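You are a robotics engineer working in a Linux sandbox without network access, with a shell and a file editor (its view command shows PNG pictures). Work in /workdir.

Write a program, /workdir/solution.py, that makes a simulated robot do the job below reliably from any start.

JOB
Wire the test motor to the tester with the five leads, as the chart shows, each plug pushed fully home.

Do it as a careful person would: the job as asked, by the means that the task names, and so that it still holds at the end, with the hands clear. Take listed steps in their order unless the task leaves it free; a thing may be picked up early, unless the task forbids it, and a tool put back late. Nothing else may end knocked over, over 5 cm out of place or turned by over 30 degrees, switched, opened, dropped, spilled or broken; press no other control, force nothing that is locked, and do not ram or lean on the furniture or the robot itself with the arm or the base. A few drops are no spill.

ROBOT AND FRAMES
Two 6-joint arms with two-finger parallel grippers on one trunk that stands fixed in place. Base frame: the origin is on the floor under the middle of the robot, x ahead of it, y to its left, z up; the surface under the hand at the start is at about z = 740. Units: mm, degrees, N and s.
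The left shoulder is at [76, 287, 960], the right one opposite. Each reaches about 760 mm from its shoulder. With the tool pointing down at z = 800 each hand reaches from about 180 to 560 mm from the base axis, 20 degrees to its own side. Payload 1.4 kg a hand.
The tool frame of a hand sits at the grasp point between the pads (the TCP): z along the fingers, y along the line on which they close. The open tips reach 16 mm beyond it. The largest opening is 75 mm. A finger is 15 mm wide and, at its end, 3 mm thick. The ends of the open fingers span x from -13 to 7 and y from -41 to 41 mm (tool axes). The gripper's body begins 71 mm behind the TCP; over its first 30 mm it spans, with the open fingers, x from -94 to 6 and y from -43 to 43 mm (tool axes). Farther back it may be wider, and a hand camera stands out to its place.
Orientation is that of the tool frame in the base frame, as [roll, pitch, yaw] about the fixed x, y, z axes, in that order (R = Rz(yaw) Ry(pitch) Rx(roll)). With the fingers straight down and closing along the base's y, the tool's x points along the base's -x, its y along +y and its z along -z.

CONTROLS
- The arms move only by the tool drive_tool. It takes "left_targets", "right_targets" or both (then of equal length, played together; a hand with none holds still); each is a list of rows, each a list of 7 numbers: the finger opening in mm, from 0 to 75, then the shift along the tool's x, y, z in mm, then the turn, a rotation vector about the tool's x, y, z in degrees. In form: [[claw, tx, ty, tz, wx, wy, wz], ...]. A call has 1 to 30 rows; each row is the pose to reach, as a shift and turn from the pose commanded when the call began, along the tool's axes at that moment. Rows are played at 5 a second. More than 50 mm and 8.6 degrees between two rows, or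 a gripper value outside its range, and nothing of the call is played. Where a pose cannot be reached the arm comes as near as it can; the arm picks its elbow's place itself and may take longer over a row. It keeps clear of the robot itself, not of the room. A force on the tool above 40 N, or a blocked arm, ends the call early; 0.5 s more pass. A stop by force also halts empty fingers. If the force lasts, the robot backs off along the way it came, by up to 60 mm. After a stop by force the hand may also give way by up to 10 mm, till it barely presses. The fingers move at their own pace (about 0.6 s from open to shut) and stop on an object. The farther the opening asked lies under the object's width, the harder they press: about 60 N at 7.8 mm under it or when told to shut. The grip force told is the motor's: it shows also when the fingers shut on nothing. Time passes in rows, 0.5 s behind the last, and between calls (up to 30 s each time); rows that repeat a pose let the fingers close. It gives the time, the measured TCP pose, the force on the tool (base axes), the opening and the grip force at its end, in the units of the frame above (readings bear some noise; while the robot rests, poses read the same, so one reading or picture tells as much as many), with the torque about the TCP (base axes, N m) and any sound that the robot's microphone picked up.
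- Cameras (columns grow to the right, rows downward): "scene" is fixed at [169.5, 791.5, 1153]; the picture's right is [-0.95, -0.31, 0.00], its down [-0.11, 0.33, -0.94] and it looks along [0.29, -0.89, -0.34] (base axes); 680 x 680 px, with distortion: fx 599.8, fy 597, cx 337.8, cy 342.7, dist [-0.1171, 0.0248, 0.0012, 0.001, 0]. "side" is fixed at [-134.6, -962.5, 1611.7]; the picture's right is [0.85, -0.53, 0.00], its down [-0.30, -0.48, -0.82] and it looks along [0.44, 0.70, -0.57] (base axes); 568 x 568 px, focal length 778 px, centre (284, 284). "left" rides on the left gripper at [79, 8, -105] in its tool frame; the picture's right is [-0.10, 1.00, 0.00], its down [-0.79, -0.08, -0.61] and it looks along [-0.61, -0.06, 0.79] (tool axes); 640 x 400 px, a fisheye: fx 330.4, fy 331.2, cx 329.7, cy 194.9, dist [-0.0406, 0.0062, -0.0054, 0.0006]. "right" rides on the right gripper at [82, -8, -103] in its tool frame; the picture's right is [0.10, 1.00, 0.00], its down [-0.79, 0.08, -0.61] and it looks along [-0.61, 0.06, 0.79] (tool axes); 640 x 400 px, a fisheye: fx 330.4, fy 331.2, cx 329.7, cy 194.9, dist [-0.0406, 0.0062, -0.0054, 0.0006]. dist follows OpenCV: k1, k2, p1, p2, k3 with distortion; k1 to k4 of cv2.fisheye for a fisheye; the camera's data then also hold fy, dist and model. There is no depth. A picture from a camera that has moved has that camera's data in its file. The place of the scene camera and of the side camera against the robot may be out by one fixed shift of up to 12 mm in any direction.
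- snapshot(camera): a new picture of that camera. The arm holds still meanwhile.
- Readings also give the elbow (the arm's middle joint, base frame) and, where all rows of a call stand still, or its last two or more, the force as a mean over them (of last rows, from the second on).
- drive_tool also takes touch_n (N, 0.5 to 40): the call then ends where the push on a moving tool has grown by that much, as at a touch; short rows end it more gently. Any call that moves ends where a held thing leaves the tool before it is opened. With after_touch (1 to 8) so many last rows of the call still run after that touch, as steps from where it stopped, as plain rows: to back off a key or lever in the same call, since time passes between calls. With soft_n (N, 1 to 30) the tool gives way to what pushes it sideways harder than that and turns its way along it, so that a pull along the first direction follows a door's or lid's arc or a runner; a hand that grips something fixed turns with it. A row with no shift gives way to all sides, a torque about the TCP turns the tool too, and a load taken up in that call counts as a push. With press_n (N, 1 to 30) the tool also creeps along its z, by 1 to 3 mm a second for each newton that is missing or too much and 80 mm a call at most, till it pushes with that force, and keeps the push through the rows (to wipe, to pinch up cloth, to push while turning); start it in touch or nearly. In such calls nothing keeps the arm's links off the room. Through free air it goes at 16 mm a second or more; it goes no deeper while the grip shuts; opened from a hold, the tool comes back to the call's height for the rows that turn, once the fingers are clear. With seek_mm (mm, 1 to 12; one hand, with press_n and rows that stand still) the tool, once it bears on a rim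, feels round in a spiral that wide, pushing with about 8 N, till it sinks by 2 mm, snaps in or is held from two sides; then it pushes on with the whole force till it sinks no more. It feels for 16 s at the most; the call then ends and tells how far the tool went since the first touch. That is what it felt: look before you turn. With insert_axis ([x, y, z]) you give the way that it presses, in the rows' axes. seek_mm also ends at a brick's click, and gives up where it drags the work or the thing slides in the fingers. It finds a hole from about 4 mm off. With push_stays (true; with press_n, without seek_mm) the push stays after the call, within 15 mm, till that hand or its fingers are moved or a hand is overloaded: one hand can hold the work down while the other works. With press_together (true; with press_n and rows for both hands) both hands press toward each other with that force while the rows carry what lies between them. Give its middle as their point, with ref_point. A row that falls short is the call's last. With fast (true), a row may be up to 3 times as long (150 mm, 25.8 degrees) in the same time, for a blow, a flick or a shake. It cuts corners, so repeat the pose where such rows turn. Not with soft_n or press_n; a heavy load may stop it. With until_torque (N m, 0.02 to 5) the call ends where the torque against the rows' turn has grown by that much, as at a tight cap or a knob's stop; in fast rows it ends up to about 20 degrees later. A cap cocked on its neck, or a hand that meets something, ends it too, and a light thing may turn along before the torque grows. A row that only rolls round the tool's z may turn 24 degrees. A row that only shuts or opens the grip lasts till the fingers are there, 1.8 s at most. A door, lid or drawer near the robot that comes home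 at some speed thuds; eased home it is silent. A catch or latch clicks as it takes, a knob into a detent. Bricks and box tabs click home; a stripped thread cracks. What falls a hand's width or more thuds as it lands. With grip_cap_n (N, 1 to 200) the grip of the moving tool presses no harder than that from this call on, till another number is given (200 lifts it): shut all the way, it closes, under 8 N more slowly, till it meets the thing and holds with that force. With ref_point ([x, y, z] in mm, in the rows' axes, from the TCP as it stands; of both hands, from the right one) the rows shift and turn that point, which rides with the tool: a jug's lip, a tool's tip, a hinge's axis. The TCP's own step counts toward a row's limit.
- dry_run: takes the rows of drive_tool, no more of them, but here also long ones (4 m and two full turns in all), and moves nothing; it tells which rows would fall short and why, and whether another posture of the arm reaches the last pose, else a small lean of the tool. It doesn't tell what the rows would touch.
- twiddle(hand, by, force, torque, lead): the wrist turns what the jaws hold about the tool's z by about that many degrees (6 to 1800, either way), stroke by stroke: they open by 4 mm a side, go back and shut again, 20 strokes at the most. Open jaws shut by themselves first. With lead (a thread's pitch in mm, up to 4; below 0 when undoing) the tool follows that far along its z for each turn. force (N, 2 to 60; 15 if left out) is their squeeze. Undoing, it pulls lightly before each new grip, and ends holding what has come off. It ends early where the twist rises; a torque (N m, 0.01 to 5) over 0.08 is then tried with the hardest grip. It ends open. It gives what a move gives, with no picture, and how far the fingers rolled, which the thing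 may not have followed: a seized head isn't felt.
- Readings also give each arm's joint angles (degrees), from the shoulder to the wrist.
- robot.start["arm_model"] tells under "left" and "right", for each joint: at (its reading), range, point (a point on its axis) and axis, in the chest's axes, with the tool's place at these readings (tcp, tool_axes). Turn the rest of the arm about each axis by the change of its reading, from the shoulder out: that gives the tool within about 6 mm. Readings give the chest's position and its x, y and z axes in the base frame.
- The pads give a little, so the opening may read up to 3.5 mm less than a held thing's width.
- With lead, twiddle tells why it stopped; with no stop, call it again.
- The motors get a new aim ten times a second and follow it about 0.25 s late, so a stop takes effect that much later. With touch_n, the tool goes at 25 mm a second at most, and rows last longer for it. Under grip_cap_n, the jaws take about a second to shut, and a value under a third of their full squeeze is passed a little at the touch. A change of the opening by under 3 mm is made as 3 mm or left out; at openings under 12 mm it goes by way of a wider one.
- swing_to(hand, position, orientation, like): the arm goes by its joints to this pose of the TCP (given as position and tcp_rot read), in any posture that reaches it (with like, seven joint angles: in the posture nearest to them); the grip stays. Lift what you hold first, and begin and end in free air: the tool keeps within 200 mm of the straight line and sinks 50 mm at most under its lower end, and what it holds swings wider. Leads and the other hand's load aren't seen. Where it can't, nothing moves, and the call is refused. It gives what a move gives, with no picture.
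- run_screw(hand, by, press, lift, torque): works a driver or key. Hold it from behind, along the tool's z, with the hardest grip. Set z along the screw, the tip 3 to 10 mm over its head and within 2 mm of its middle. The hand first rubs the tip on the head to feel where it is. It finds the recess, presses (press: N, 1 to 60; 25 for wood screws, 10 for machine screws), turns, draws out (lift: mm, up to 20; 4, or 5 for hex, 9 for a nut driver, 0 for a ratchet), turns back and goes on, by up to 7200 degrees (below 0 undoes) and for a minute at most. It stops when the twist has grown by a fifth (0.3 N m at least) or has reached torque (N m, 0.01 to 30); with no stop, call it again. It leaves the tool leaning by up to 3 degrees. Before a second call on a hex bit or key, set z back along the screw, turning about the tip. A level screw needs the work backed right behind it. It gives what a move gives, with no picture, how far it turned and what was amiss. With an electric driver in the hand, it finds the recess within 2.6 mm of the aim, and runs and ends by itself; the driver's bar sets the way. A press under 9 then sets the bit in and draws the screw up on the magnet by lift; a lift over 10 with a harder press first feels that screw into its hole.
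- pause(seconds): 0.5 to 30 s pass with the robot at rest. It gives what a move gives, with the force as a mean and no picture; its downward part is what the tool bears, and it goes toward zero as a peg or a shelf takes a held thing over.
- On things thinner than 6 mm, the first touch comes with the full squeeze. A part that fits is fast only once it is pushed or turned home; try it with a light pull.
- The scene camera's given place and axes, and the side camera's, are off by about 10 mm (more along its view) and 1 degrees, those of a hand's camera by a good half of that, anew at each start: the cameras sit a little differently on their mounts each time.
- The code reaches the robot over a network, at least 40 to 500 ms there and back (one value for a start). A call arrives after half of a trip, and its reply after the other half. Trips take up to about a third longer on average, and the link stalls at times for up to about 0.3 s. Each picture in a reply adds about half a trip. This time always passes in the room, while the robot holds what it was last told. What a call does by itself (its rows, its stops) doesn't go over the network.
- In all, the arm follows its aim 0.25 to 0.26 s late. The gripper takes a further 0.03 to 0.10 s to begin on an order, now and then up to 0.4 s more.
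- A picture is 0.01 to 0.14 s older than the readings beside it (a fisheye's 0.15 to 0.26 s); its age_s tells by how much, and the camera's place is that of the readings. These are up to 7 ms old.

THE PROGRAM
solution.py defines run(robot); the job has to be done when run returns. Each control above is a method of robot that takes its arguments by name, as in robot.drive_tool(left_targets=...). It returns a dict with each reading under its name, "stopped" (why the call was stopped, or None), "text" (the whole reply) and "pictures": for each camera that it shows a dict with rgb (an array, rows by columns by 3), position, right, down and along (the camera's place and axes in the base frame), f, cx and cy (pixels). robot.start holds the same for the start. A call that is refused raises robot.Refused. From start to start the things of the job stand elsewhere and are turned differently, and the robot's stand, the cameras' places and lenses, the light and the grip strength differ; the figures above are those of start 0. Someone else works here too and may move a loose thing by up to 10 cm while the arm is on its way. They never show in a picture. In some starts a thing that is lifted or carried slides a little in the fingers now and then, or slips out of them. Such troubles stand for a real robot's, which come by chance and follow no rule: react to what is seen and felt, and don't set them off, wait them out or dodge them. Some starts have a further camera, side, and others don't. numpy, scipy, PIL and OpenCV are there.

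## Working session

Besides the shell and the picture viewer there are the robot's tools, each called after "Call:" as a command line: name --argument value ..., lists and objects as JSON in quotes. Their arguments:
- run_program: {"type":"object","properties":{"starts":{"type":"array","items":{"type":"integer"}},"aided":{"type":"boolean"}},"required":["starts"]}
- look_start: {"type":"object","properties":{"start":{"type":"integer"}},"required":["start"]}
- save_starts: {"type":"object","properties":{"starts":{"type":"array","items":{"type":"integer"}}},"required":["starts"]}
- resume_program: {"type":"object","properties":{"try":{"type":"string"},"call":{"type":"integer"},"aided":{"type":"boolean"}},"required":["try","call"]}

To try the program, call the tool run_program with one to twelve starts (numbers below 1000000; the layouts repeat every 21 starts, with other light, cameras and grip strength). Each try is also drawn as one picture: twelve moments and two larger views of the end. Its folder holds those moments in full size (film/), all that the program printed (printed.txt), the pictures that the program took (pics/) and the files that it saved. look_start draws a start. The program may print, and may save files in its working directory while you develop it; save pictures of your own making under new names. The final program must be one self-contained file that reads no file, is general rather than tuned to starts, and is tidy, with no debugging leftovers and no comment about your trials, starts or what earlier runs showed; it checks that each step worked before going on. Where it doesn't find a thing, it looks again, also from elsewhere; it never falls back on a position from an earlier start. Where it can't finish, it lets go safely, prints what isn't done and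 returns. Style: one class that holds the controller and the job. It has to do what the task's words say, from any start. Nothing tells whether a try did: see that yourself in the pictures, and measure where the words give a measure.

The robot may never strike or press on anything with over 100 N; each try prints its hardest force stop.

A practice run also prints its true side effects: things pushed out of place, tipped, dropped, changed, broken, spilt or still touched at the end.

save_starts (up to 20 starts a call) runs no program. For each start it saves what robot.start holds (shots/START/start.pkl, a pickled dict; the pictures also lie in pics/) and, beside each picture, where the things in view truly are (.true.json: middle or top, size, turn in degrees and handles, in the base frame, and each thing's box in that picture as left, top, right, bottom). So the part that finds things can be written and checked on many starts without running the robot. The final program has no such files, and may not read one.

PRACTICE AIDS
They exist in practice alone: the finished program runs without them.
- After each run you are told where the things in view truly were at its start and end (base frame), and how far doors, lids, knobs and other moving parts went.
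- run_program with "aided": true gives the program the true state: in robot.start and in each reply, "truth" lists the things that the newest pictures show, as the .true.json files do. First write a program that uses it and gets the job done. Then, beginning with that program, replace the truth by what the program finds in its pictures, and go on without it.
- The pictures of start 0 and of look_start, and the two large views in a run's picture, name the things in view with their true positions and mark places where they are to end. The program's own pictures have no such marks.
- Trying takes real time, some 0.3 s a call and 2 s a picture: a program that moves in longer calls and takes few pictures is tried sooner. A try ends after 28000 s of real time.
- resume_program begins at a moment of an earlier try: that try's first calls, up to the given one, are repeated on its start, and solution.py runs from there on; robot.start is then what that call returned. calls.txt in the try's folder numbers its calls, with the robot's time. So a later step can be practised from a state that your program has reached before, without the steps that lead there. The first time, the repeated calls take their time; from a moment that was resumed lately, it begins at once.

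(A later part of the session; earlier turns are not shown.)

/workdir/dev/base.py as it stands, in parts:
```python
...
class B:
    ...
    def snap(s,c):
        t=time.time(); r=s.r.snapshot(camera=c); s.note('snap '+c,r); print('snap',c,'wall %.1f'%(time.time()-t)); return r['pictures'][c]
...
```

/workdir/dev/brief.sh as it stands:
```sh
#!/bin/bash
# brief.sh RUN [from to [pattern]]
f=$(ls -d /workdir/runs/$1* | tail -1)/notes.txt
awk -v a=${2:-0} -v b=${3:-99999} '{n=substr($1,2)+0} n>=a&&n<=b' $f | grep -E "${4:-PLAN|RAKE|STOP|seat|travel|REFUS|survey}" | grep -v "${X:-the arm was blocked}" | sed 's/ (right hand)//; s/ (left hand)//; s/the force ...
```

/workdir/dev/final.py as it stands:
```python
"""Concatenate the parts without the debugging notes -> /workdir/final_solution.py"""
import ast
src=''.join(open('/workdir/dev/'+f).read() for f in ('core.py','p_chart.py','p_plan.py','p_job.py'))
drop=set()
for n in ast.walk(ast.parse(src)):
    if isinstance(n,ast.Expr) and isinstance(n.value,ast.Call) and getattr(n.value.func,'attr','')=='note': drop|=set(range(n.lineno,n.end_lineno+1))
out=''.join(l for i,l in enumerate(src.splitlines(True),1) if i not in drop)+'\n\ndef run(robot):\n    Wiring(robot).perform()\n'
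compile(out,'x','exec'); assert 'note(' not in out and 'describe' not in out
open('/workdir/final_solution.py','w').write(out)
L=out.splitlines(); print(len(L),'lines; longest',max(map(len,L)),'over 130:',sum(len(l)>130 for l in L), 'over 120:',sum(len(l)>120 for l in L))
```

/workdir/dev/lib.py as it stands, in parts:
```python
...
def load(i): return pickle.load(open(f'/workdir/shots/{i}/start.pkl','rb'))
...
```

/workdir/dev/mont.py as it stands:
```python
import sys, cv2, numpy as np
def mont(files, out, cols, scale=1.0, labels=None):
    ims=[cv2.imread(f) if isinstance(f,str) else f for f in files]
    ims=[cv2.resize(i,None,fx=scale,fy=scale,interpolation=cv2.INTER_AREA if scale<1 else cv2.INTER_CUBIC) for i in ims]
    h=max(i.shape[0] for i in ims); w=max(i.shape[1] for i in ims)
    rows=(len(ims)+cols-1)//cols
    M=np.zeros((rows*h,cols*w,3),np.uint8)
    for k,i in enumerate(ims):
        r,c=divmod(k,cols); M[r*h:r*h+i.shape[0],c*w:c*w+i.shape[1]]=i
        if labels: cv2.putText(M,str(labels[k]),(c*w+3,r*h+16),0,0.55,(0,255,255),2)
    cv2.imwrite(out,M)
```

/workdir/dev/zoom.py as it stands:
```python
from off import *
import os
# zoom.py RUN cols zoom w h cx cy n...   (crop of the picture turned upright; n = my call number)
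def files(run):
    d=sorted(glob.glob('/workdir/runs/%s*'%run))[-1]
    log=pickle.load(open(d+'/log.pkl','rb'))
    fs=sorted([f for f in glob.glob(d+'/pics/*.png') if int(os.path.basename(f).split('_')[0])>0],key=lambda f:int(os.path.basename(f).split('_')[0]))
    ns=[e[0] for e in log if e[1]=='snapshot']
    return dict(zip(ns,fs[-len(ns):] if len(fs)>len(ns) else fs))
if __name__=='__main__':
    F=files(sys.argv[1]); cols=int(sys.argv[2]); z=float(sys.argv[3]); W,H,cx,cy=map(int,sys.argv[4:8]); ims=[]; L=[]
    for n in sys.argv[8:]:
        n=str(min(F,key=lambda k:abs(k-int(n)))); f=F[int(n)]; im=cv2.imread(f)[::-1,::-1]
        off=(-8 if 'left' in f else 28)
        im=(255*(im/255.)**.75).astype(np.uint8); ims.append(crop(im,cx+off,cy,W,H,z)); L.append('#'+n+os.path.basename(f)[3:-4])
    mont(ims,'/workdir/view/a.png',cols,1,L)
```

Call:
run_program --starts '[43,45,47,48,49,56,58,60,61,52,53,65]' --aided true

```text
start 43: the program ran to its end; ended at 1103 s after 623 calls; force stops 0; side effects: none; picture: runs/033_start43/film.png
truly, at the start (base frame, mm): brown lead middle [444.0, 2.0, 743.0]; brown plug middle [462.0, 275.0, 746.0], turned -45.0 degrees; brown plug middle [408.0, -269.0, 747.0], turned 76.0 degrees; blue lead middle [294.0, -87.0, 742.0]; blue plug middle [303.0, 186.0, 746.0], turned -16.0 degrees; blue plug middle [286.0, -361.0, 746.0], turned -165.0 degrees; green lead middle [507.0, -137.0, 742.0]; green plug middle [486.0, 137.0, 746.0], turned -4.0 degrees; green plug middle [528.0, -410.0, 746.0], turned -158.0 degrees; red lead middle [428.0, -93.0, 742.0]; red plug middle [426.0, 180.0, 746.0], turned -2.0 degrees; red plug middle [437.0, -365.0, 746.0], turned -169.0 degrees; yellow lead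 middle [382.0, -165.0, 742.0]; yellow plug middle [373.0, 109.0, 746.0], turned -168.0 degrees; yellow plug middle [390.0, -439.0, 746.0], turned -6.0 degrees
truly, at the end (base frame, mm): brown lead middle [399.0, -31.0, 758.0]; brown plug middle [519.0, 125.0, 785.0], turned 67.0 degrees; brown plug middle [519.0, -192.0, 785.0], turned 71.0 degrees; blue lead middle [384.0, -35.0, 760.0]; blue plug middle [519.0, 80.0, 785.0], turned -13.0 degrees; blue plug middle [519.0, -147.0, 785.0], turned 88.0 degrees; green lead middle [411.0, -144.0, 758.0]; green plug middle [519.0, 35.0, 785.0], turned -89.0 degrees; green plug middle [519.0, -327.0, 785.0], turned 85.0 degrees; red lead middle [390.0, -144.0, 758.0]; red plug middle [519.0, -10.0, 785.0], turned -93.0 degrees; red plug middle [519.0, -282.0, 785.0], turned 61.0 degrees; yellow lead middle [378.0, -146.0, 760.0]; yellow plug middle [519.0, -55.0, 785.0], turned -92.0 degrees; yellow plug middle [519.0, -237.0, 785.0], turned 96.0 degrees; yellow t-shirt middle [525.0, -736.0, 775.0], its own corners (two of the hem, then the upper outer ends) [[530.0, -656.0, 742.0], [548.0, -732.0, 741.0], [427.0, -753.0, 741.0], [598.0, -676.0, 743.0]], the middle of its top edge [472.0, -828.0, 742.0], 17% lying open
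10 filled {'m3': 1, 't4': 2, 't0': 1} rounds 2

start 45: the program ran to its end; ended at 1097 s after 637 calls; force stops 0; side effects: none; picture: runs/033_start45/film.png
truly, at the start (base frame, mm): brown lead middle [410.0, -254.0, 742.0]; brown plug middle [387.0, 19.0, 746.0], turned -161.0 degrees; brown plug middle [431.0, -526.0, 746.0], turned -4.0 degrees; blue lead middle [242.0, -79.0, 742.0]; blue plug middle [281.0, 192.0, 746.0], turned -22.0 degrees; blue plug middle [203.0, -350.0, 746.0], turned -172.0 degrees; green lead middle [370.0, -113.0, 742.0]; green plug middle [345.0, 160.0, 746.0], turned -3.0 degrees; green plug middle [380.0, -387.0, 746.0], turned -170.0 degrees; red lead middle [202.0, -169.0, 742.0]; red plug middle [220.0, 104.0, 746.0], turned -48.0 degrees; red plug middle [184.0, -443.0, 746.0], turned -148.0 degrees; yellow lead middle [319.0, -230.0, 742.0]; yellow plug middle [279.0, 41.0, 746.0], turned -155.0 degrees; yellow plug middle [358.0, -501.0, 746.0], turned -3.0 degrees
truly, at the end (base frame, mm): brown lead middle [312.0, -117.0, 757.0]; brown plug middle [419.0, 75.0, 785.0], turned -136.0 degrees; brown plug middle [419.0, -242.0, 785.0], turned 89.0 degrees; blue lead middle [284.0, -87.0, 759.0]; blue plug middle [419.0, 30.0, 785.0], turned 100.0 degrees; blue plug middle [419.0, -197.0, 785.0], turned -88.0 degrees; green lead middle [313.0, -186.0, 756.0]; green plug middle [419.0, -15.0, 785.0], turned 83.0 degrees; green plug middle [419.0, -377.0, 785.0], turned 89.0 degrees; red lead middle [290.0, -192.0, 759.0]; red plug middle [419.0, -60.0, 785.0], turned 89.0 degrees; red plug middle [419.0, -332.0, 785.0], turned 76.0 degrees; yellow lead middle [280.0, -209.0, 758.0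]; yellow plug middle [419.0, -105.0, 785.0], turned -100.0 degrees; yellow plug middle [419.0, -287.0, 785.0], turned 90.0 degrees; yellow t-shirt middle [425.0, -786.0, 775.0], its own corners (two of the hem, then the upper outer ends) [[430.0, -706.0, 742.0], [448.0, -781.0, 741.0], [327.0, -803.0, 741.0], [498.0, -726.0, 743.0]], the middle of its top edge [373.0, -878.0, 742.0], 17% lying open
10 filled {'t3': 1} rounds 2

start 47: the program ran to its end; ended at 1056 s after 573 calls; force stops 0; side effects: none; picture: runs/033_start47/film.png
truly, at the start (base frame, mm): brown lead middle [314.0, -15.0, 743.0]; brown plug middle [307.0, 252.0, 746.0], turned 1.0 degrees; brown plug middle [303.0, -282.0, 746.0], turned 173.0 degrees; blue lead middle [182.0, -90.0, 742.0]; blue plug middle [185.0, 184.0, 746.0], turned -15.0 degrees; blue plug middle [179.0, -364.0, 746.0], turned -164.0 degrees; green lead middle [370.0, -152.0, 744.0]; green plug middle [395.0, 118.0, 746.0], turned -4.0 degrees; green plug middle [342.0, -421.0, 746.0], turned 180.0 degrees; red lead middle [249.0, -149.0, 742.0]; red plug middle [246.0, 125.0, 746.0], turned -172.0 degrees; red plug middle [253.0, -423.0, 746.0], turned -154.0 degrees; yellow lead middle [294.0, -52.0, 745.0]; yellow plug middle [253.0, 210.0, 746.0], turned 179.0 degrees; yellow plug middle [370.0, -310.0, 747.0], turned 9.0 degrees
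truly, at the end (base frame, mm): brown lead middle [303.0, -36.0, 756.0]; brown plug middle [419.0, 125.0, 785.0], turned -91.0 degrees; brown plug middle [418.0, -192.0, 785.0], turned 86.0 degrees; blue lead middle [295.0, -58.0, 759.0]; blue plug middle [419.0, 80.0, 785.0], turned 91.0 degrees; blue plug middle [419.0, -147.0, 785.0], turned 92.0 degrees; green lead middle [315.0, -135.0, 758.0]; green plug middle [419.0, 35.0, 785.0], turned 92.0 degrees; green plug middle [419.0, -327.0, 785.0], turned 90.0 degrees; red lead middle [289.0, -143.0, 759.0]; red plug middle [419.0, -10.0, 785.0], turned 98.0 degrees; red plug middle [419.0, -282.0, 785.0], turned 101.0 degrees; yellow lead middle [302.0, -98.0, 761.0]; yellow plug middle [419.0, -55.0, 785.0], turned -91.0 degrees; yellow plug middle [419.0, -237.0, 785.0], turned 103.0 degrees; yellow t-shirt middle [425.0, -736.0, 775.0], its own corners (two of the hem, then the upper outer ends) [[430.0, -656.0, 742.0], [448.0, -732.0, 741.0], [327.0, -753.0, 741.0], [498.0, -676.0, 743.0]], the middle of its top edge [372.0, -828.0, 742.0], 17% lying open
10 filled {'m2': 1} rounds 2

start 48: the program ran to its end; ended at 1367 s after 681 calls; force stops 0; side effects: none; picture: runs/033_start48/film.png
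truly, at the start (base frame, mm): brown lead middle [500.0, -168.0, 742.0]; brown plug middle [523.0, 103.0, 746.0], turned -10.0 degrees; brown plug middle [487.0, -441.0, 746.0], turned -156.0 degrees; blue lead middle [293.0, 4.0, 742.0]; blue plug middle [297.0, 278.0, 746.0], turned -15.0 degrees; blue plug middle [288.0, -270.0, 746.0], turned -165.0 degrees; green lead middle [485.0, 11.0, 743.0]; green plug middle [537.0, 279.0, 746.0], turned -13.0 degrees; green plug middle [435.0, -259.0, 746.0], turned 173.0 degrees; red lead middle [329.0, -100.0, 742.0]; red plug middle [329.0, 174.0, 746.0], turned -44.0 degrees; red plug middle [329.0, -374.0, 746.0], turned -144.0 degrees; yellow lead middle [435.0, 46.0, 742.0]; yellow plug middle [379.0, 313.0, 746.0], turned -155.0 degrees; yellow plug middle [489.0, -222.0, 746.0], turned 4.0 degrees
truly, at the end (base frame, mm): brown lead middle [414.0, 1.0, 754.0]; brown plug middle [519.0, 175.0, 785.0], turned -87.0 degrees; brown plug middle [519.0, -142.0, 785.0], turned 85.0 degrees; blue lead middle [394.0, -10.0, 756.0]; blue plug middle [519.0, 130.0, 785.0], turned 87.0 degrees; blue plug middle [519.0, -97.0, 785.0], turned -87.0 degrees; green lead middle [408.0, -102.0, 760.0]; green plug middle [519.0, 85.0, 785.0], turned 90.0 degrees; green plug middle [519.0, -277.0, 785.0], turned 75.0 degrees; red lead middle [403.0, -129.0, 758.0]; red plug middle [519.0, 40.0, 785.0], turned -93.0 degrees; red plug middle [519.0, -232.0, 785.0], turned 89.0 degrees; yellow lead middle [396.0, -49.0, 759.0]; yellow plug middle [519.0, -5.0, 785.0], turned 90.0 degrees; yellow plug middle [519.0, -187.0, 785.0], turned 79.0 degrees; yellow t-shirt middle [525.0, -686.0, 775.0], its own corners (two of the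 hem, then the upper outer ends) [[530.0, -606.0, 742.0], [548.0, -682.0, 741.0], [427.0, -703.0, 741.0], [598.0, -626.0, 743.0]], the middle of its top edge [472.0, -778.0, 742.0], 17% lying open
10 filled {'t0': 1, 't2': 4} rounds 3

start 49: the program ran to its end; ended at 808 s after 483 calls; force stops 0; side effects: none; picture: runs/033_start49/film.png
truly, at the start (base frame, mm): brown lead middle [399.0, 105.0, 742.0]; brown plug middle [383.0, 379.0, 746.0], turned -21.0 degrees; brown plug middle [415.0, -168.0, 746.0], turned -34.0 degrees; blue lead middle [311.0, -88.0, 742.0]; blue plug middle [315.0, 186.0, 746.0], turned -15.0 degrees; blue plug middle [307.0, -362.0, 746.0], turned -164.0 degrees; green lead middle [503.0, -44.0, 743.0]; green plug middle [470.0, 225.0, 746.0], turned 9.0 degrees; green plug middle [505.0, -315.0, 746.0], turned -159.0 degrees; red lead middle [327.0, 131.0, 742.0]; red plug middle [304.0, 404.0, 746.0], turned -39.0 degrees; red plug middle [350.0, -142.0, 746.0], turned -139.0 degrees; yellow lead middle [494.0, 54.0, 742.0]; yellow plug middle [509.0, 322.0, 746.0], turned -169.0 degrees; yellow plug middle [488.0, -216.0, 746.0], turned 0.0 degrees; yellow t-shirt middle [525.0, -636.0, 775.0], its own corners (two of the hem, then the upper outer ends) [[530.0, -556.0, 742.0], [548.0, -632.0, 741.0], [427.0, -653.0, 741.0], [598.0, -576.0, 743.0]], the middle of its top edge [472.0, -728.0, 742.0], 17% lying open
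truly, at the end (base frame, mm): brown lead middle [398.0, 69.0, 758.0]; brown plug middle [519.0, 225.0, 785.0], turned 88.0 degrees; brown plug middle [519.0, -92.0, 785.0], turned -84.0 degrees; blue lead middle [398.0, 21.0, 760.0]; blue plug middle [519.0, 180.0, 785.0], turned -90.0 degrees; blue plug middle [519.0, -47.0, 785.0], turned 96.0 degrees; green lead middle [411.0, -49.0, 757.0]; green plug middle [519.0, 135.0, 785.0], turned 103.0 degrees; green plug middle [519.0, -227.0, 785.0], turned 90.0 degrees; red lead middle [388.0, -42.0, 763.0]; red plug middle [519.0, 90.0, 785.0], turned -79.0 degrees; red plug middle [519.0, -182.0, 785.0], turned 88.0 degrees; yellow lead middle [428.0, 0.0, 760.0]; yellow plug middle [519.0, 45.0, 785.0], turned 89.0 degrees; yellow plug middle [519.0, -137.0, 785.0], turned -81.0 degrees; yellow t-shirt middle [525.0, -636.0, 775.0], its own corners (two of the hem, then the upper outer ends) [[530.0, -556.0, 742.0], [548.0, -632.0, 741.0], [427.0, -653.0, 741.0], [598.0, -576.0, 743.0]], the middle of its top edge [472.0, -728.0, 742.0], 17% lying open
10 filled {'t1': 1} rounds 2

start 56: the program ran to its end; ended at 717 s after 430 calls; force stops 1, the hardest at 40 N; side effects: none; picture: runs/033_start56/film.png
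truly, at the start (base frame, mm): brown lead middle [462.0, -63.0, 743.0]; brown plug middle [414.0, 206.0, 746.0], turned -1.0 degrees; brown plug middle [522.0, -330.0, 746.0], turned -177.0 degrees; blue lead middle [292.0, -169.0, 742.0]; blue plug middle [282.0, 105.0, 746.0], turned -12.0 degrees; blue plug middle [302.0, -442.0, 746.0], turned -162.0 degrees; green lead middle [495.0, -198.0, 742.0]; green plug middle [499.0, 76.0, 746.0], turned -7.0 degrees; green plug middle [491.0, -472.0, 746.0], turned -165.0 degrees; red lead middle [319.0, 21.0, 742.0]; red plug middle [286.0, 293.0, 746.0], turned -37.0 degrees; red plug middle [352.0, -251.0, 746.0], turned -137.0 degrees; yellow lead middle [371.0, -144.0, 742.0]; yellow plug middle [368.0, 130.0, 746.0], turned -162.0 degrees; yellow plug middle [373.0, -418.0, 746.0], turned -11.0 degrees
truly, at the end (base frame, mm): brown lead middle [398.0, -36.0, 757.0]; brown plug middle [519.0, 125.0, 785.0], turned -94.0 degrees; brown plug middle [519.0, -192.0, 785.0], turned 89.0 degrees; blue lead middle [385.0, -46.0, 759.0]; blue plug middle [519.0, 80.0, 785.0], turned -92.0 degrees; blue plug middle [519.0, -147.0, 785.0], turned 106.0 degrees; green lead middle [408.0, -147.0, 757.0]; green plug middle [519.0, 35.0, 785.0], turned -90.0 degrees; green plug middle [519.0, -327.0, 785.0], turned 94.0 degrees; red lead middle [388.0, -144.0, 760.0]; red plug middle [519.0, -10.0, 785.0], turned 89.0 degrees; red plug middle [519.0, -282.0, 785.0], turned 86.0 degrees; yellow lead middle [380.0, -155.0, 758.0]; yellow plug middle [519.0, -55.0, 785.0], turned -102.0 degrees; yellow plug middle [519.0, -237.0, 785.0], turned 98.0 degrees; yellow t-shirt middle [525.0, -736.0, 775.0], its own corners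 (two of the hem, then the upper outer ends) [[530.0, -656.0, 742.0], [548.0, -732.0, 741.0], [427.0, -753.0, 741.0], [598.0, -676.0, 743.0]], the middle of its top edge [472.0, -828.0, 742.0], 17% lying open
10 filled {} rounds 2

start 58: the program ran to its end; ended at 724 s after 417 calls; force stops 0; side effects: none; picture: runs/033_start58/film.png
truly, at the start (base frame, mm): brown lead middle [507.0, -58.0, 742.0]; brown plug middle [511.0, 215.0, 746.0], turned -19.0 degrees; brown plug middle [519.0, -332.0, 746.0], turned -19.0 degrees; blue lead middle [330.0, -205.0, 742.0]; blue plug middle [316.0, 68.0, 746.0], turned -11.0 degrees; blue plug middle [344.0, -479.0, 746.0], turned -161.0 degrees; green lead middle [473.0, -162.0, 742.0]; green plug middle [446.0, 111.0, 746.0], turned -3.0 degrees; green plug middle [500.0, -435.0, 746.0], turned -158.0 degrees; red lead middle [279.0, -30.0, 742.0]; red plug middle [277.0, 244.0, 746.0], turned -44.0 degrees; red plug middle [281.0, -304.0, 746.0], turned -144.0 degrees; yellow lead middle [395.0, -160.0, 742.0]; yellow plug middle [399.0, 114.0, 746.0], turned -164.0 degrees; yellow plug middle [389.0, -434.0, 746.0], turned -13.0 degrees
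truly, at the end (base frame, mm): brown lead middle [401.0, -35.0, 756.0]; brown plug middle [519.0, 125.0, 785.0], turned 170.0 degrees; brown plug middle [519.0, -192.0, 785.0], turned 89.0 degrees; blue lead middle [384.0, -30.0, 759.0]; blue plug middle [519.0, 80.0, 785.0], turned -92.0 degrees; blue plug middle [519.0, -147.0, 785.0], turned 85.0 degrees; green lead middle [409.0, -144.0, 757.0]; green plug middle [519.0, 35.0, 785.0], turned -94.0 degrees; green plug middle [519.0, -327.0, 785.0], turned 94.0 degrees; red lead middle [390.0, -136.0, 758.0]; red plug middle [519.0, -10.0, 785.0], turned 89.0 degrees; red plug middle [519.0, -282.0, 785.0], turned 80.0 degrees; yellow lead middle [387.0, -174.0, 758.0]; yellow plug middle [519.0, -55.0, 785.0], turned -105.0 degrees; yellow plug middle [519.0, -237.0, 785.0], turned 104.0 degrees; yellow t-shirt middle [525.0, -736.0, 775.0], its own corners (two of the hem, then the upper outer ends) [[530.0, -656.0, 742.0], [548.0, -732.0, 741.0], [427.0, -753.0, 741.0], [598.0, -676.0, 743.0]], the middle of its top edge [472.0, -828.0, 742.0], 17% lying open
10 filled {'m1': 1} rounds 2

start 60: the program ran to its end; ended at 1016 s after 555 calls; force stops 0; side effects: none; picture: runs/033_start60/film.png
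truly, at the start (base frame, mm): brown lead middle [423.0, -36.0, 742.0]; brown plug middle [418.0, 238.0, 746.0], turned -169.0 degrees; brown plug middle [426.0, -310.0, 747.0], turned 8.0 degrees; blue lead middle [305.0, -20.0, 742.0]; blue plug middle [312.0, 254.0, 746.0], turned -16.0 degrees; blue plug middle [298.0, -294.0, 746.0], turned -165.0 degrees; green lead middle [497.0, -19.0, 742.0]; green plug middle [476.0, 254.0, 746.0], turned -4.0 degrees; green plug middle [519.0, -292.0, 746.0], turned -158.0 degrees; red lead middle [374.0, 24.0, 742.0]; red plug middle [386.0, 298.0, 746.0], turned -24.0 degrees; red plug middle [363.0, -250.0, 746.0], turned -150.0 degrees; yellow lead middle [415.0, -168.0, 742.0]; yellow plug middle [400.0, 105.0, 746.0], turned -172.0 degrees; yellow plug middle [438.0, -441.0, 746.0], turned -8.0 degrees; yellow t-shirt middle [525.0, -686.0, 775.0], its own corners (two of the hem, then the upper outer ends) [[530.0, -606.0, 742.0], [548.0, -681.0, 741.0], [427.0, -703.0, 741.0], [598.0, -626.0, 743.0]], the middle of its top edge [473.0, -778.0, 742.0], 17% lying open
truly, at the end (base frame, mm): brown lead middle [397.0, 12.0, 758.0]; brown plug middle [519.0, 175.0, 785.0], turned 37.0 degrees; brown plug middle [519.0, -142.0, 785.0], turned -67.0 degrees; blue lead middle [383.0, 10.0, 760.0]; blue plug middle [519.0, 130.0, 785.0], turned 79.0 degrees; blue plug middle [519.0, -97.0, 785.0], turned -89.0 degrees; green lead middle [411.0, -91.0, 756.0]; green plug middle [519.0, 85.0, 785.0], turned 90.0 degrees; green plug middle [519.0, -277.0, 785.0], turned -53.0 degrees; red lead middle [388.0, -94.0, 758.0]; red plug middle [519.0, 40.0, 785.0], turned 86.0 degrees; red plug middle [519.0, -232.0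, 785.0], turned -79.0 degrees; yellow lead middle [418.0, -79.0, 762.0]; yellow plug middle [519.0, -5.0, 785.0], turned -90.0 degrees; yellow plug middle [519.0, -187.0, 785.0], turned -90.0 degrees; yellow t-shirt middle [525.0, -686.0, 775.0], its own corners (two of the hem, then the upper outer ends) [[530.0, -606.0, 742.0], [548.0, -681.0, 741.0], [427.0, -703.0, 741.0], [598.0, -626.0, 743.0]], the middle of its top edge [473.0, -778.0, 742.0], 17% lying open
10 filled {'t2': 1} rounds 2

start 61: the program ran to its end; ended at 1019 s after 575 calls; force stops 0; side effects: none; picture: runs/033_start61/film.png
truly, at the start (base frame, mm): brown lead middle [360.0, 131.0, 744.0]; brown plug middle [336.0, 403.0, 746.0], turned 3.0 degrees; brown plug middle [375.0, -141.0, 746.0], turned -177.0 degrees; blue lead middle [309.0, -94.0, 743.0]; blue plug middle [418.0, 145.0, 747.0], turned 41.0 degrees; blue plug middle [260.0, -363.0, 746.0], turned 179.0 degrees; green lead middle [457.0, -86.0, 742.0]; green plug middle [450.0, 188.0, 746.0], turned -5.0 degrees; green plug middle [465.0, -360.0, 746.0], turned -160.0 degrees; red lead middle [345.0, 89.0, 745.0]; red plug middle [404.0, 353.0, 746.0], turned 167.0 degrees; red plug middle [272.0, -172.0, 746.0], turned -5.0 degrees; yellow lead middle [348.0, 11.0, 747.0]; yellow plug middle [358.0, 285.0, 746.0], turned 6.0 degrees; yellow plug middle [322.0, -261.0, 746.0], turned 176.0 degrees
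truly, at the end (base frame, mm): brown lead middle [368.0, 71.0, 763.0]; brown plug middle [469.0, 225.0, 785.0], turned -91.0 degrees; brown plug middle [469.0, -92.0, 785.0], turned -89.0 degrees; blue lead middle [344.0, 25.0, 759.0]; blue plug middle [469.0, 180.0, 785.0], turned 90.0 degrees; blue plug middle [469.0, -47.0, 785.0], turned 91.0 degrees; green lead middle [365.0, -59.0, 755.0]; green plug middle [469.0, 135.0, 785.0], turned 90.0 degrees; green plug middle [469.0, -227.0, 785.0], turned 81.0 degrees; red lead middle [368.0, 2.0, 765.0]; red plug middle [469.0, 90.0, 785.0], turned 90.0 degrees; red plug middle [469.0, -182.0, 785.0], turned 89.0 degrees; yellow lead middle [354.0, -25.0, 758.0]; yellow plug middle [469.0, 45.0, 785.0], turned -91.0 degrees; yellow plug middle [469.0, -137.0, 785.0], turned -90.0 degrees; yellow t-shirt middle [475.0, -636.0, 775.0], its own corners (two of the hem, then the upper outer ends) [[480.0, -556.0, 742.0], [498.0, -631.0, 741.0], [377.0, -653.0, 741.0], [548.0, -576.0, 743.0]], the middle of its top edge [423.0, -728.0, 742.0], 17% lying open
10 filled {'t1': 1, 't3': 1} rounds 2

start 52: the program ran to its end; ended at 1000 s after 584 calls; force stops 0; side effects: none; picture: runs/033_start52/film.png
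truly, at the start (base frame, mm): brown lead middle [447.0, 34.0, 742.0]; brown plug middle [440.0, 302.0, 746.0], turned -172.0 degrees; brown plug middle [431.0, -230.0, 746.0], turned -5.0 degrees; blue lead middle [238.0, -126.0, 742.0]; blue plug middle [232.0, 148.0, 746.0], turned -13.0 degrees; blue plug middle [244.0, -400.0, 746.0], turned -162.0 degrees; green lead middle [414.0, -95.0, 743.0]; green plug middle [434.0, 177.0, 746.0], turned -20.0 degrees; green plug middle [389.0, -366.0, 746.0], turned -5.0 degrees; red lead middle [326.0, 8.0, 742.0]; red plug middle [352.0, 280.0, 746.0], turned -50.0 degrees; red plug middle [300.0, -265.0, 746.0], turned -149.0 degrees; yellow lead middle [428.0, -37.0, 745.0]; yellow plug middle [389.0, 230.0, 746.0], turned -168.0 degrees; yellow plug middle [453.0, -308.0, 746.0], turned 11.0 degrees
truly, at the end (base frame, mm): brown lead middle [359.0, -55.0, 761.0]; brown plug middle [469.0, 125.0, 785.0], turned 114.0 degrees; brown plug middle [469.0, -192.0, 785.0], turned 90.0 degrees; blue lead middle [343.0, -70.0, 758.0]; blue plug middle [469.0, 80.0, 785.0], turned -92.0 degrees; blue plug middle [469.0, -147.0, 785.0], turned 88.0 degrees; green lead middle [358.0, -141.0, 758.0]; green plug middle [469.0, 35.0, 785.0], turned 91.0 degrees; green plug middle [469.0, -327.0, 785.0], turned 59.0 degrees; red lead middle [350.0, -113.0, 759.0]; red plug middle [469.0, -10.0, 785.0], turned 87.0 degrees; red plug middle [469.0, -282.0, 785.0], turned 75.0 degrees; yellow lead middle [360.0, -96.0, 761.0]; yellow plug middle [469.0, -55.0, 785.0], turned -90.0 degrees; yellow plug middle [469.0, -237.0, 785.0], turned -91.0 degrees; yellow t-shirt middle [475.0, -736.0, 775.0], its own corners (two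 of the hem, then the upper outer ends) [[480.0, -656.0, 742.0], [498.0, -732.0, 741.0], [377.0, -753.0, 741.0], [548.0, -676.0, 743.0]], the middle of its top edge [422.0, -828.0, 742.0], 17% lying open
10 filled {'m1': 3} rounds 2

start 53: the program ran to its end; ended at 973 s after 535 calls; force stops 0; side effects: none; picture: runs/033_start53/film.png
truly, at the start (base frame, mm): brown lead middle [390.0, -101.0, 742.0]; brown plug middle [399.0, 173.0, 746.0], turned -24.0 degrees; brown plug middle [380.0, -375.0, 746.0], turned -48.0 degrees; blue lead middle [200.0, -195.0, 742.0]; blue plug middle [208.0, 78.0, 746.0], turned -16.0 degrees; blue plug middle [193.0, -469.0, 746.0], turned -165.0 degrees; green lead middle [397.0, -238.0, 743.0]; green plug middle [359.0, 26.0, 746.0], turned -180.0 degrees; green plug middle [428.0, -507.0, 746.0], turned -173.0 degrees; red lead middle [252.0, -125.0, 742.0]; red plug middle [253.0, 149.0, 746.0], turned -44.0 degrees; red plug middle [251.0, -399.0, 746.0], turned -144.0 degrees; yellow lead middle [342.0, -162.0, 742.0]; yellow plug middle [348.0, 111.0, 746.0], turned -177.0 degrees; yellow plug middle [337.0, -436.0, 746.0], turned -4.0 degrees
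truly, at the end (base frame, mm): brown lead middle [302.0, -86.0, 758.0]; brown plug middle [419.0, 75.0, 785.0], turned 93.0 degrees; brown plug middle [419.0, -242.0, 785.0], turned -81.0 degrees; blue lead middle [288.0, -101.0, 759.0]; blue plug middle [419.0, 30.0, 785.0], turned 92.0 degrees; blue plug middle [418.0, -197.0, 785.0], turned 87.0 degrees; green lead middle [313.0, -198.0, 757.0]; green plug middle [419.0, -15.0, 785.0], turned -92.0 degrees; green plug middle [418.0, -377.0, 785.0], turned 90.0 degrees; red lead middle [299.0, -167.0, 758.0]; red plug middle [419.0, -60.0, 785.0], turned -82.0 degrees; red plug middle [419.0, -332.0, 785.0], turned 79.0 degrees; yellow lead middle [295.0, -188.0, 759.0]; yellow plug middle [419.0, -105.0, 785.0], turned -89.0 degrees; yellow plug middle [419.0, -287.0, 785.0], turned 91.0 degrees; yellow t-shirt middle [425.0, -786.0, 775.0], its own corners (two of the hem, then the upper outer ends) [[430.0, -706.0, 742.0], [448.0, -782.0, 741.0], [327.0, -803.0, 741.0], [498.0, -726.0, 743.0]], the middle of its top edge [372.0, -878.0, 742.0], 17% lying open
10 filled {} rounds 2

start 65: the program ran to its end; ended at 1143 s after 623 calls; force stops 0; side effects: none; picture: runs/033_start65/film.png
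truly, at the start (base frame, mm): brown lead middle [378.0, -31.0, 742.0]; brown plug middle [352.0, 242.0, 746.0], turned -19.0 degrees; brown plug middle [403.0, -303.0, 746.0], turned -32.0 degrees; blue lead middle [192.0, -171.0, 742.0]; blue plug middle [179.0, 103.0, 746.0], turned -9.0 degrees; blue plug middle [206.0, -445.0, 746.0], turned -148.0 degrees; green lead middle [364.0, -182.0, 742.0]; green plug middle [353.0, 92.0, 746.0], turned -6.0 degrees; green plug middle [376.0, -456.0, 746.0], turned -160.0 degrees; red lead middle [250.0, -74.0, 743.0]; red plug middle [258.0, 199.0, 746.0], turned -178.0 degrees; red plug middle [201.0, -338.0, 750.0], turned -37.0 degrees; yellow lead middle [265.0, -163.0, 743.0]; yellow plug middle [288.0, 107.0, 746.0], turned -7.0 degrees; yellow plug middle [247.0, -435.0, 746.0], turned -19.0 degrees
truly, at the end (base frame, mm): brown lead middle [315.0, -108.0, 757.0]; brown plug middle [419.0, 75.0, 785.0], turned -68.0 degrees; brown plug middle [419.0, -242.0, 785.0], turned -25.0 degrees; blue lead middle [294.0, -121.0, 758.0]; blue plug middle [419.0, 30.0, 785.0], turned -118.0 degrees; blue plug middle [419.0, -197.0, 785.0], turned 94.0 degrees; green lead middle [332.0, -184.0, 757.0]; green plug middle [419.0, -15.0, 785.0], turned -88.0 degrees; green plug middle [419.0, -377.0, 785.0], turned 90.0 degrees; red lead middle [297.0, -175.0, 757.0]; red plug middle [419.0, -60.0, 785.0], turned 89.0 degrees; red plug middle [419.0, -332.0, 785.0], turned 90.0 degrees; yellow lead middle [306.0, -149.0, 761.0]; yellow plug middle [419.0, -105.0, 785.0], turned -93.0 degrees; yellow plug middle [419.0, -287.0, 785.0], turned -90.0 degrees; yellow t-shirt middle [425.0, -786.0, 775.0], its own corners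 (two of the hem, then the upper outer ends) [[430.0, -706.0, 742.0], [448.0, -781.0, 741.0], [327.0, -803.0, 741.0], [498.0, -726.0, 743.0]], the middle of its top edge [373.0, -878.0, 742.0], 17% lying open
10 filled {} rounds 2
```

```bash
cd /workdir/dev; cp ../solution.py ../sol_033.py; cat > t45.py <<'E'
from off import *
import re,collections
G=collections.defaultdict(list); nosnap=[]
for d in sorted(glob.glob('/workdir/runs/031*')+glob.glob('/workdir/runs/033*')):
    L=open(d+'/notes.txt').read().split('\n'); snap=set(); gaps=collections.defaultdict(list); key=None
    log=pickle.load(open(d+'/log.pkl','rb')); heard={e[0] for e in log if 'snap' in str(e[3].get('heard'))}
    for l in L:
        m=re.search(r' (PLAN \w+|seat) \((\w+ \d)\)',l)
        if m: key=m[2]
        if ' press ' in l and int(l.split()[0][1:]) in heard: snap.add(key)
        m=re.search(r'seat \((\w+ \d)\) \w+ \S+ \S+ \S+ (\S+) .*T\((\d+) (\S+) (\d+)',l)
        if m: gaps[m[1]].append((float(m[2]),int(m[3])))
    for k,v in gaps.items():
        if v[-1][1]%50 in (18,19): G[v[-1][1],k[0]].append(v[-1][0])
        if k not in snap: nosnap.append((d[-11:],k,v))
        if v[-1][1]%50==18: print(d[-11:],k,v,k in snap)
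for k in sorted(G): print(k,len(G[k]),'%.2f %.2f'%(np.mean(G[k]),np.std(G[k])))
print(nosnap)
E
python3 t45.py; W=150 ./brief.sh 033_start48 0 9999 'PLAN|STOP|spot|gap|held|TUG|SNAG|pinch' | awk -v k="tester 2" '/PLAN/{p=($0~k)} /TUG/{p=1} p' | head -24 | cut -c1-110; grep -c SNAG ../runs/033*/notes.txt | tr '\n' ' ' | sed 's/..\/runs\/033_start//g;s/\/notes.txt//g'
```

```text
031_start32 motor 0 [(-0.0, 418), (0.0, 418)] True
031_start36 tester 0 [(4.8, 464), (0.4, 469), (0.5, 468)] True
031_start44 motor 2 [(0.7, 418), (0.8, 418)] True
033_start47 motor 1 [(0.7, 418), (0.4, 418)] True
033_start53 motor 4 [(0.6, 418), (0.5, 418)] True
033_start53 motor 0 [(7.9, 411), (0.4, 418), (0.2, 418)] True
(418, 'm') 5 0.38 0.27
(419, 'm') 25 0.11 0.28
(419, 't') 30 0.43 0.22
(468, 't') 1 0.50 0.00
(469, 'm') 30 -0.06 0.26
(469, 't') 28 0.28 0.23
(519, 'm') 60 -0.09 0.29
(519, 't') 60 0.28 0.21
[('031_start31', 'tester 2', [(-2.7, 478), (-0.8, 478), (4.7, 478), (-2.7, 478)])]
#268 PLAN green (tester 2) left {-90 46 0 0 0 1 44 21.6 4.1} (([452.8 242.3 746.5]) (64.23698530435756)) False
#272 spot 0.69 0.83 88 (500 185 746 y67 p0.6) T(503 190 747 t90) 0
#278 gap 25 [-3.1 0. -5.3] [180. 63.3]
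#364 PLAN green (tester 2) left {-50 41 -12 0 0 0 45.7 25.4 6.9} (([452.8 235. 746.5]) (62.37452993493329)) Fa
#368 spot 0.58 0.82 92 (498 178 745 y61 p-0.2) T(500 183 747 t90) 0
#372 gap 11 [-2.5 0. 1.4] [ 0. 15.4]
#373 STOP left row 8: the held thing left the tool
#428 PLAN green (tester 2) left {180 -10 12 5 0 0 23 28.4 0.1} (([452.8 224.3 746.5]) (49.11738965008411)) Fal
#432 spot 0.47 0.63 0 (494 157 743 y57 p0.1) T(499 163 747 t90) 0
#432 PLAN green (tester 2) left {-25 41 -24 -5 0 0 30.4 42.8 0.2} (([452.8 216.8 746.5]) (56.6273456669403)) F
#436 spot 0.67 0.92 84 (497 160 746 y55 p-0) T(499 163 747 t90) 0
#446 gap 4.1 [ 4.3 0. -2.3] [ 0. 10.7]
#490 PLAN green (tester 2) left {180 -10 24 5 0 0 23 37.8 0.1} (([352.8 153.8 746.5]) (57.22840405634095)) Fal
#494 spot 0.61 0.82 40 (495 154 742 y57 p-0.3) T(498 161 746 t90) 0
#499 gap 4.1 [2.4 0. 3. ] [180. -51.4]
#575 TUG green (right ([ 373.4 -164.5 754.3]) (-81.54130076695004) ([ 332.8 -280.7 766.3]))
#584 pinch 3.6 5.1 -0.2
#586 pinch 3.4 4.4
#596 PLAN green (tester 2) left {0 15 0 0 8 0 23 16.8 13.2} (([332.8 83.3 746.5]) (67.46470432814402)) False
#600 spot 0.62 0.87 97 (444 63 744 y65 p-0.1) T(448 66 747 t90) 0
#607 gap 11.8 [-5.6 0. 2.5] [ 0. 25.9]
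#618 PLAN green (tester 2) right {0 41 0 0 -8.7 0 23 1.3 20.8} None False
#622 spot 0.64 0.63 36 (327 116 746 y84 p1.4) T(334 108 747 t90) 0
#632 gap 11.5 [8.5 0. 4.5] [ 0. -0.4]
43:0 45:0 47:0 48:0 49:0 52:0 53:0 56:0 58:0 60:0 61:2 65:0 
```

```bash
cd /workdir/dev; W=150 ./brief.sh 033_start56 0 9999 'PLAN|STOP' | grep -B1 STOP | cut -c1-120; python3 final.py; awk 'length>120{print NR": "$0}' ../final_solution.py | sed 's/:  */: /'
```

```text
#370 PLAN yellow (motor 2) right {0 41 0 0 -8.7 0 23 1.3 22} None False
#424 STOP left row 3: force at 40 N 
1592 lines; longest 146 over 130: 14 over 120: 60
48: OVERVIEWS = [((-190, 140, 175), 0, 12), ((-110, 90, 165), 5, 12), ((-175, 90, 105), -28, 75), ((-150, 270, 165), 0, 75),
322: rows.append(([sign * self.HALF, 0, 0] + (self.RADIUS - 0.2) * radial, radial + [sign * (not near_side or not end_seen), 0, 0],
349: """Among poses shifted and turned from a plug's, the one whose edges show best with its colour inside: (score, pose)."""
360: fall = np.nan_to_num(self.sample(image, pixels - normals, np.nan) - self.sample(image, pixels + normals, np.nan))
361: score = (np.minimum(np.linalg.norm(fall[..., :3], axis=2), 0.4) + 2 * np.clip(fall[..., 3], -0.2, 0.2)).mean(axis=1)
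431: return {hand + "_targets": [[float(self.opening[hand]), *(R0.T @ (p - p0)).tolist(), *self.turned(R0.T @ R).tolist()]
464: step = np.linalg.solve(jacobian.T @ jacobian + 1e-4 * np.eye(6), jacobian.T @ self.twist(self.moved(hand, turns), pose))
596: templates = {(panel, index): self.ring_template(panel, 2) for index in range(5) if (panel, index) not in self.filled}
645: result = [x[:12] / np.tile([0.7, 0.7, 0.7, 2, 2, 2], 2), (x - start)[12:18] / 50, x[[14, 17]] / 8, x[18:] / 0.2]
684: pixels = self.project(view, self.face((self.panels[panel][0], self.mark(key)), self.LABEL_WIDTH[panel], 10, 2))
691: """A word that stands out brightly from its ground, freed of light and shade and stretched to a standard size."""
698: spans = [(start[letters].min() - 0.5, (start + size)[letters].max() - 0.5) for start, size in ((left, width), (top, height))]
699: grid = np.meshgrid(*(low + (high - low) * (np.arange(-6, size + 6) + 0.5) / size for (low, high), size in zip(spans, (92, 20))))
731: grid = np.meshgrid(left + width * np.arange(*span, 0.006), top + height / 2 + width * np.arange(-0.19, 0.13, 0.006))
736: """Per panel whose words are all legible on the chart: how well each colour's word matches each socket's label."""
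738: match = np.array([[max(self.resemblance(word, label) for label in self.wording[panel, index]) for index in range(5)]
754: edges = [((6.5, 3, 16), (-4.5, 3, 16), -2), ((-13, 3, 9), (-94, 16, -58), -1), ((-17, 4, 5.5), (-90, 15, -54.5), -1),
755: ((6.5, 6, -2), (6.5, 8, -13), 0), ((6.5, 12, -24), (6.5, 25, -55), 3), ((6.5, 25, -55), (-70, 20, -58), 0)]
757: edges += [((6, 43, -71), (-80, 43, -71), 6), ((-94, 43, -71), (-94, 0, -71), 0), ((6, 43, -101), (-94, 43, -101), 6),
758: ((6, 43, -71), (6, 0, -71), 6), ((-44, 0, -120), (-44, 0, -220), 42), ((20, 8, -108), (55, 8, -108), 14),
807: """Tool pose that has a lying plug between the pads, with the fingertips on the bench or, endwise, on pin and sleeve."""
850: return sum(7 * np.exp(-np.sum((self.twist(pose, failed) / [15, 15, 15, 30, 30, 30]) ** 2)) for failed in self.missed)
890: cost = grasp.cost + 0.5 * max(0, 30 - spare) + 0.5 * max(0, 10 - margin) + 2 * self.setbacks[hand, key]
907: for x, dy, turn in itertools.product(np.arange(self.front() - 70, 245, -20), (0, 30, -30, 60, -60, 100, -100, -140),
921: if plan and plan.cost < 7 + 2 * self.setbacks[plan.hand, key] and self.direct_plan(colour, (spot[0] @ spring, spot[1]), key):
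934: if self.clearance([self.grasp_pose(spot, grasp)], grasp.gap)[0] > 5 and self.grasp_margin(hand, spot, grasp) > 3:
1041: """Plugs of a colour that a picture shows lying on the bench, as (quality, pose); a clear one rates about 2.5."""
1048: quality = likeness + score + found - 0.25 * doubts - (np.linalg.norm(plug[1] - self.camera(view)[1]) - 350) / 800
1062: for height, key in itertools.product(range(10, 46, 7), (key for key in self.filled if self.filled[key] == colour)):
1083: if sum(quality > self.SURE for plugs in found.values() for quality, _ in plugs) >= 10 - len(self.filled) + thorough:
1085: self.clutter = {colour: np.unique(np.round(np.vstack(points) / 4), axis=0) * 4 for colour, points in clutter.items()}
1086: bodies = np.array([[along, across, -self.RADIUS + 3] for along in np.linspace(-22, 15, 20) for across in np.linspace(-6, 6, 7)])
1088: self.clutter[colour] = np.vstack([self.clutter[colour], *(bodies @ R.T + p for quality, (R, p) in plugs if quality > 1.9)])
1102: score, level = self.search_plug(view, colour, expected, np.arange(-27, 28, 1.5), range(-16, 17), [0], yaws=range(-20, 21, 5))
1105: gain, plug = self.search_plug(view, colour, (level[0], level[1] + abs(pitch) / 4 * self.UP), range(-15, 16), (-1, 0, 1),
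1119: """Bring the hand to a pose closely enough for the fingers to pass on both sides of a plug; tells whether nothing stopped it."""
1139: """From above a plug just spotted, close the fingers on it and lift it; returns its pose in the tool frame, or None.
1145: sunk = self.touch_down(hand, pose) - self.TOUCH if self.approach(hand, self.raised(pose, height)) else np.inf
1168: """Measure the plug in the fingers anew if it has slid; tells whether it still sits well enough for its socket."""
1174: slid, other = self.search_plug(view, colour, plug, (-6, 0, 6), (-0.7, 0, 0.7), np.arange(-9, 9.1, 0.6), range(-2, 21, 2))
1185: rear = np.array([[along, radius * np.cos(angle), radius * np.sin(angle)] for angle in np.radians(range(0, 360, 20))
1189: return any(cv2.morphologyEx(self.mask(view.rgb, colour), cv2.MORPH_OPEN, np.ones((5, 5)))[area > 0].mean() > 0.14
1206: """Where a lead can be pinched on the bench, nearest its loose end first, as (pose, length of cable up to it); and that end."""
1222: return [hold[1:] for hold in sorted(holds, key=lambda hold: hold[0])], points[np.argmax(lengths)] if holds else None
1225: """The hand, and the poses between which it can drag a lead's loose end into the open without straining the other end."""
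1237: if pull[index] > 60 and slack[index] >= 0 and self.clearance([goal], 24)[0] > 8 and self.margin(hand, goal) > 4:
1242: """Draw a plug that cannot be seen or taken into the open by its cable, held so lightly that it slides if it is caught."""
1296: return self.turns_to(task.hand, self.shifted(self.at_socket(task.key, task.held, offset), task.lead - task.bias))
1299: """Come up to the socket from behind, each joint turning one way only, so that friction acts alike every time."""
1308: """Push the plug through stages of (depth, force); the soft joints are commanded past by what the force bends them."""
1326: """Bring the pin's tip to an offset from the socket by sight; tells whether the plug still sits well in the fingers."""
1366: hanging = self.compose(home, (self.frame(0, droop), np.array([self.HALF, 0, 0]) - self.frame(0, droop)[:, 0] * 27))
1398: """See that a socket's plug is fully home, and take hold again to push it there if it is not; tells whether it is."""
1419: R, p = self.compose((self.panels[task.key[0]][0], self.socket(*task.key)), (np.eye(3), (-90, 0, -38.5)))
1458: """Sorting key: first the plugs that could slip under the stand, be covered by plugged leads, or fall off the bench."""
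1460: rank = 0 if x < self.stand_edge + 45 else 1 + job.blocked if self.inside(job.plug) else 3 if depth > self.BRINK else 4
1461: return job.quality < 1.9, self.failures[job.key] // 3, job.key in self.deferred, job.crowded, rank, depth if rank else x
1470: job.crowded = self.crowding(job.colour, self.grasp_pose(job.plug, self.grasp(0, self.TILT, along=self.BEHIND)), 23) > 30
1475: """How to go on with a plug: straight to its socket if that can be done well, else to a better place on the bench."""
1477: in_the_way = job.blocked and any(self.in_front(job.plug, key) for key in job.rivals) and not self.shifted_ends[job.key]
```

```bash
cd /workdir/dev; W=170 ./brief.sh 033_start56 408 430 '.'; python3 - <<'E'
from off import *
log=pickle.load(open('/workdir/runs/033_start56/log.pkl','rb'))
for e in log[417:426]:
    r=e[3]; print(e[0],e[1],len(e[2].get('left_targets',[])),r.get('left_position'),r.get('left_wrist_force'),r.get('left_finger_gap'),(r.get('stopped') or '')[:60])
E
grep -h "force at" ../runs/03[13]*/notes.txt | wc -l; grep -H "passed its limit" ../runs/03[13]*/notes.txt | cut -c9-120
```

```text
#410 seat (motor 1) brown 20 5 0.71 0.1 (526 -194 785 y-0 p0) T(519 -192 785 t90)
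#413 seat (motor 0) blue 20 5 0.73 -0.6 (527 -149 785 y-0 p0) T(519 -147 785 t90)
#416 seat (tester 4) yellow 20 5 0.75 0.2 (527 -57 785 y-0 p0) T(519 -55 785 t90)
#419 seat (tester 3) red 20 5 0.74 0.6 (527 -12 785 y-0 p0) T(519 -10 785 t90)
#423 seat (tester 2) green 20 5 0.72 -0 (528 33 785 y-0 p0) T(519 35 785 t90)
#424 STOP left row 3: force at 40 N 
#426 seat (tester 1) blue 20 5 0.74 0.5 (527 78 785 y-0 p0) T(519 80 785 t90)
#429 seat (tester 0) brown 20 5 0.73 0.3 (528 123 785 y-0 p0) T(519 125 785 t90)
418 drive_tool 0 [238.2, 461.5, 941.3] [-0.3, 0.7, -0.5] 11.7 
419 snapshot 0 None None None 
420 drive_tool 0 [238.2, 461.5, 941.3] [0.4, -0.8, 0.2] 11.7 
421 drive_tool 20 [486.0, 37.2, 817.7] [-2.3, 1.1, -0.1] 25.5 
422 drive_tool 3 [490.1, 36.5, 819.4] [-1.5, 0.8, -0.7] 25.5 
423 snapshot 0 None None None 
424 drive_tool 6 [487.5, 44.7, 818.5] [-1.3, -0.5, -1.3] 25.5 stopped in row 3 (left hand): the force on the tool passed i
425 drive_tool 6 [494.9, 83.5, 841.0] [0.9, -1.2, -0.4] 25.5 
426 snapshot 0 None None None 
0
031_start31/notes.txt:#618 STOP right row 4 (right hand): the force on the tool passed its limit at 40 N 
031_start41/notes.txt:#479 STOP left row 3 (left hand): the force on the tool passed its limit at 45 N 
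033_start56/notes.txt:#424 STOP left row 3 (left hand): the force on the tool passed its limit at 40 N 
```

```bash
cd /workdir/dev; python3 - <<'E'
from off import *
log=pickle.load(open('/workdir/runs/033_start56/log.pkl','rb'))
for e in log[416:418]+log[420:429]:
    r=e[3]
    if e[1]!='drive_tool': continue
    h='left' if 'left_targets' in e[2] else 'right'
    print(e[0],h,len(e[2][h+'_targets']),np.round(e[2][h+'_targets'][-1]).tolist(),'aim',e[4][h][1].round(),'->',r[h+'_position'],r[h+'_tcp_rot'],np.round(r[h+'_joint angles']).astype(int))
print(log[423][3]['text'][:420])
E
python3 zoom.py 033_start56 3 0.7 640 400 320 200 419 423 426
```

```text
417 right 5 [26.0, -7.0, 43.0, -5.0, 0.0, -1.0, -0.0] aim [493. -55. 841.] -> [502.7, -13.5, 853.8] [-178.9, 21.3, -176.5] [ 34  55   0  52  55 102  29]
418 right 3 [26.0, 6.0, 2.0, 5.0, 0.0, 1.0, 0.0] aim [496. -12. 847.] -> [500.9, -11.6, 849.6] [-178.7, 21.1, -176.8] [ 35  56   0  52  55 102  30]
421 left 20 [26.0, -202.0, -441.0, 159.0, -3.0, -11.0, 1.0] aim [252. 472. 957.] -> [486.0, 37.2, 817.7] [-178.9, 10.7, -174.5] [30 59  0 52 59 95 36]
422 left 3 [26.0, -2.0, 1.0, -4.0, -0.0, -1.0, 1.0] aim [495.  39. 843.] -> [490.1, 36.5, 819.4] [-179.0, 11.4, -174.6] [30 60  0 51 60 96 35]
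424 left 6 [26.0, 1.0, 44.0, 6.0, 1.0, 1.0, -1.0] aim [496.  39. 848.] -> [487.5, 44.7, 818.5] [-179.6, 9.4, -174.4] [30 60  0 50 62 95 35]
425 left 6 [26.0, -19.0, 41.0, -28.0, -1.0, -9.0, 3.0] aim [488.  45. 818.] -> [494.9, 83.5, 841.0] [179.0, 17.2, -177.6] [27 48  0 68 50 99 29]
427 left 5 [26.0, 3.0, 40.0, 6.0, 1.0, 1.0, -0.0] aim [497.  87. 849.] -> [492.8, 126.4, 835.3] [179.1, 16.8, -177.4] [22 44  0 77 45 98 24]
428 left 3 [26.0, -3.0, 3.0, -5.0, 0.0, -0.0, 0.0] aim [494. 127. 843.] -> [494.9, 129.7, 837.9] [179.0, 17.0, -177.6] [22 43  0 77 45 98 24]
time_s: 707.6
left_position: [487.5, 44.7, 818.5]
left_tcp_rot: [-179.6, 9.4, -174.4]
left_wrist_force: [-1.3, -0.5, -1.3]
left_torque: [-0.02, -0.14, -0.06]
left_finger_gap: 25.5
left_grip_force: 0.1
left_joint angles: [29.7, 60.3, 0.0, 49.8, 62.0, 95.1, 34.9]
left_elbow: [276.8, 177.0, 1091.1]
right_position: [260.9, -480.1, 952.1]
right_tcp_rot: [-179.5, 10.0, -177.0]
right_wrist_force: [-0.6, -0.3, 0.1]
right_tor
```

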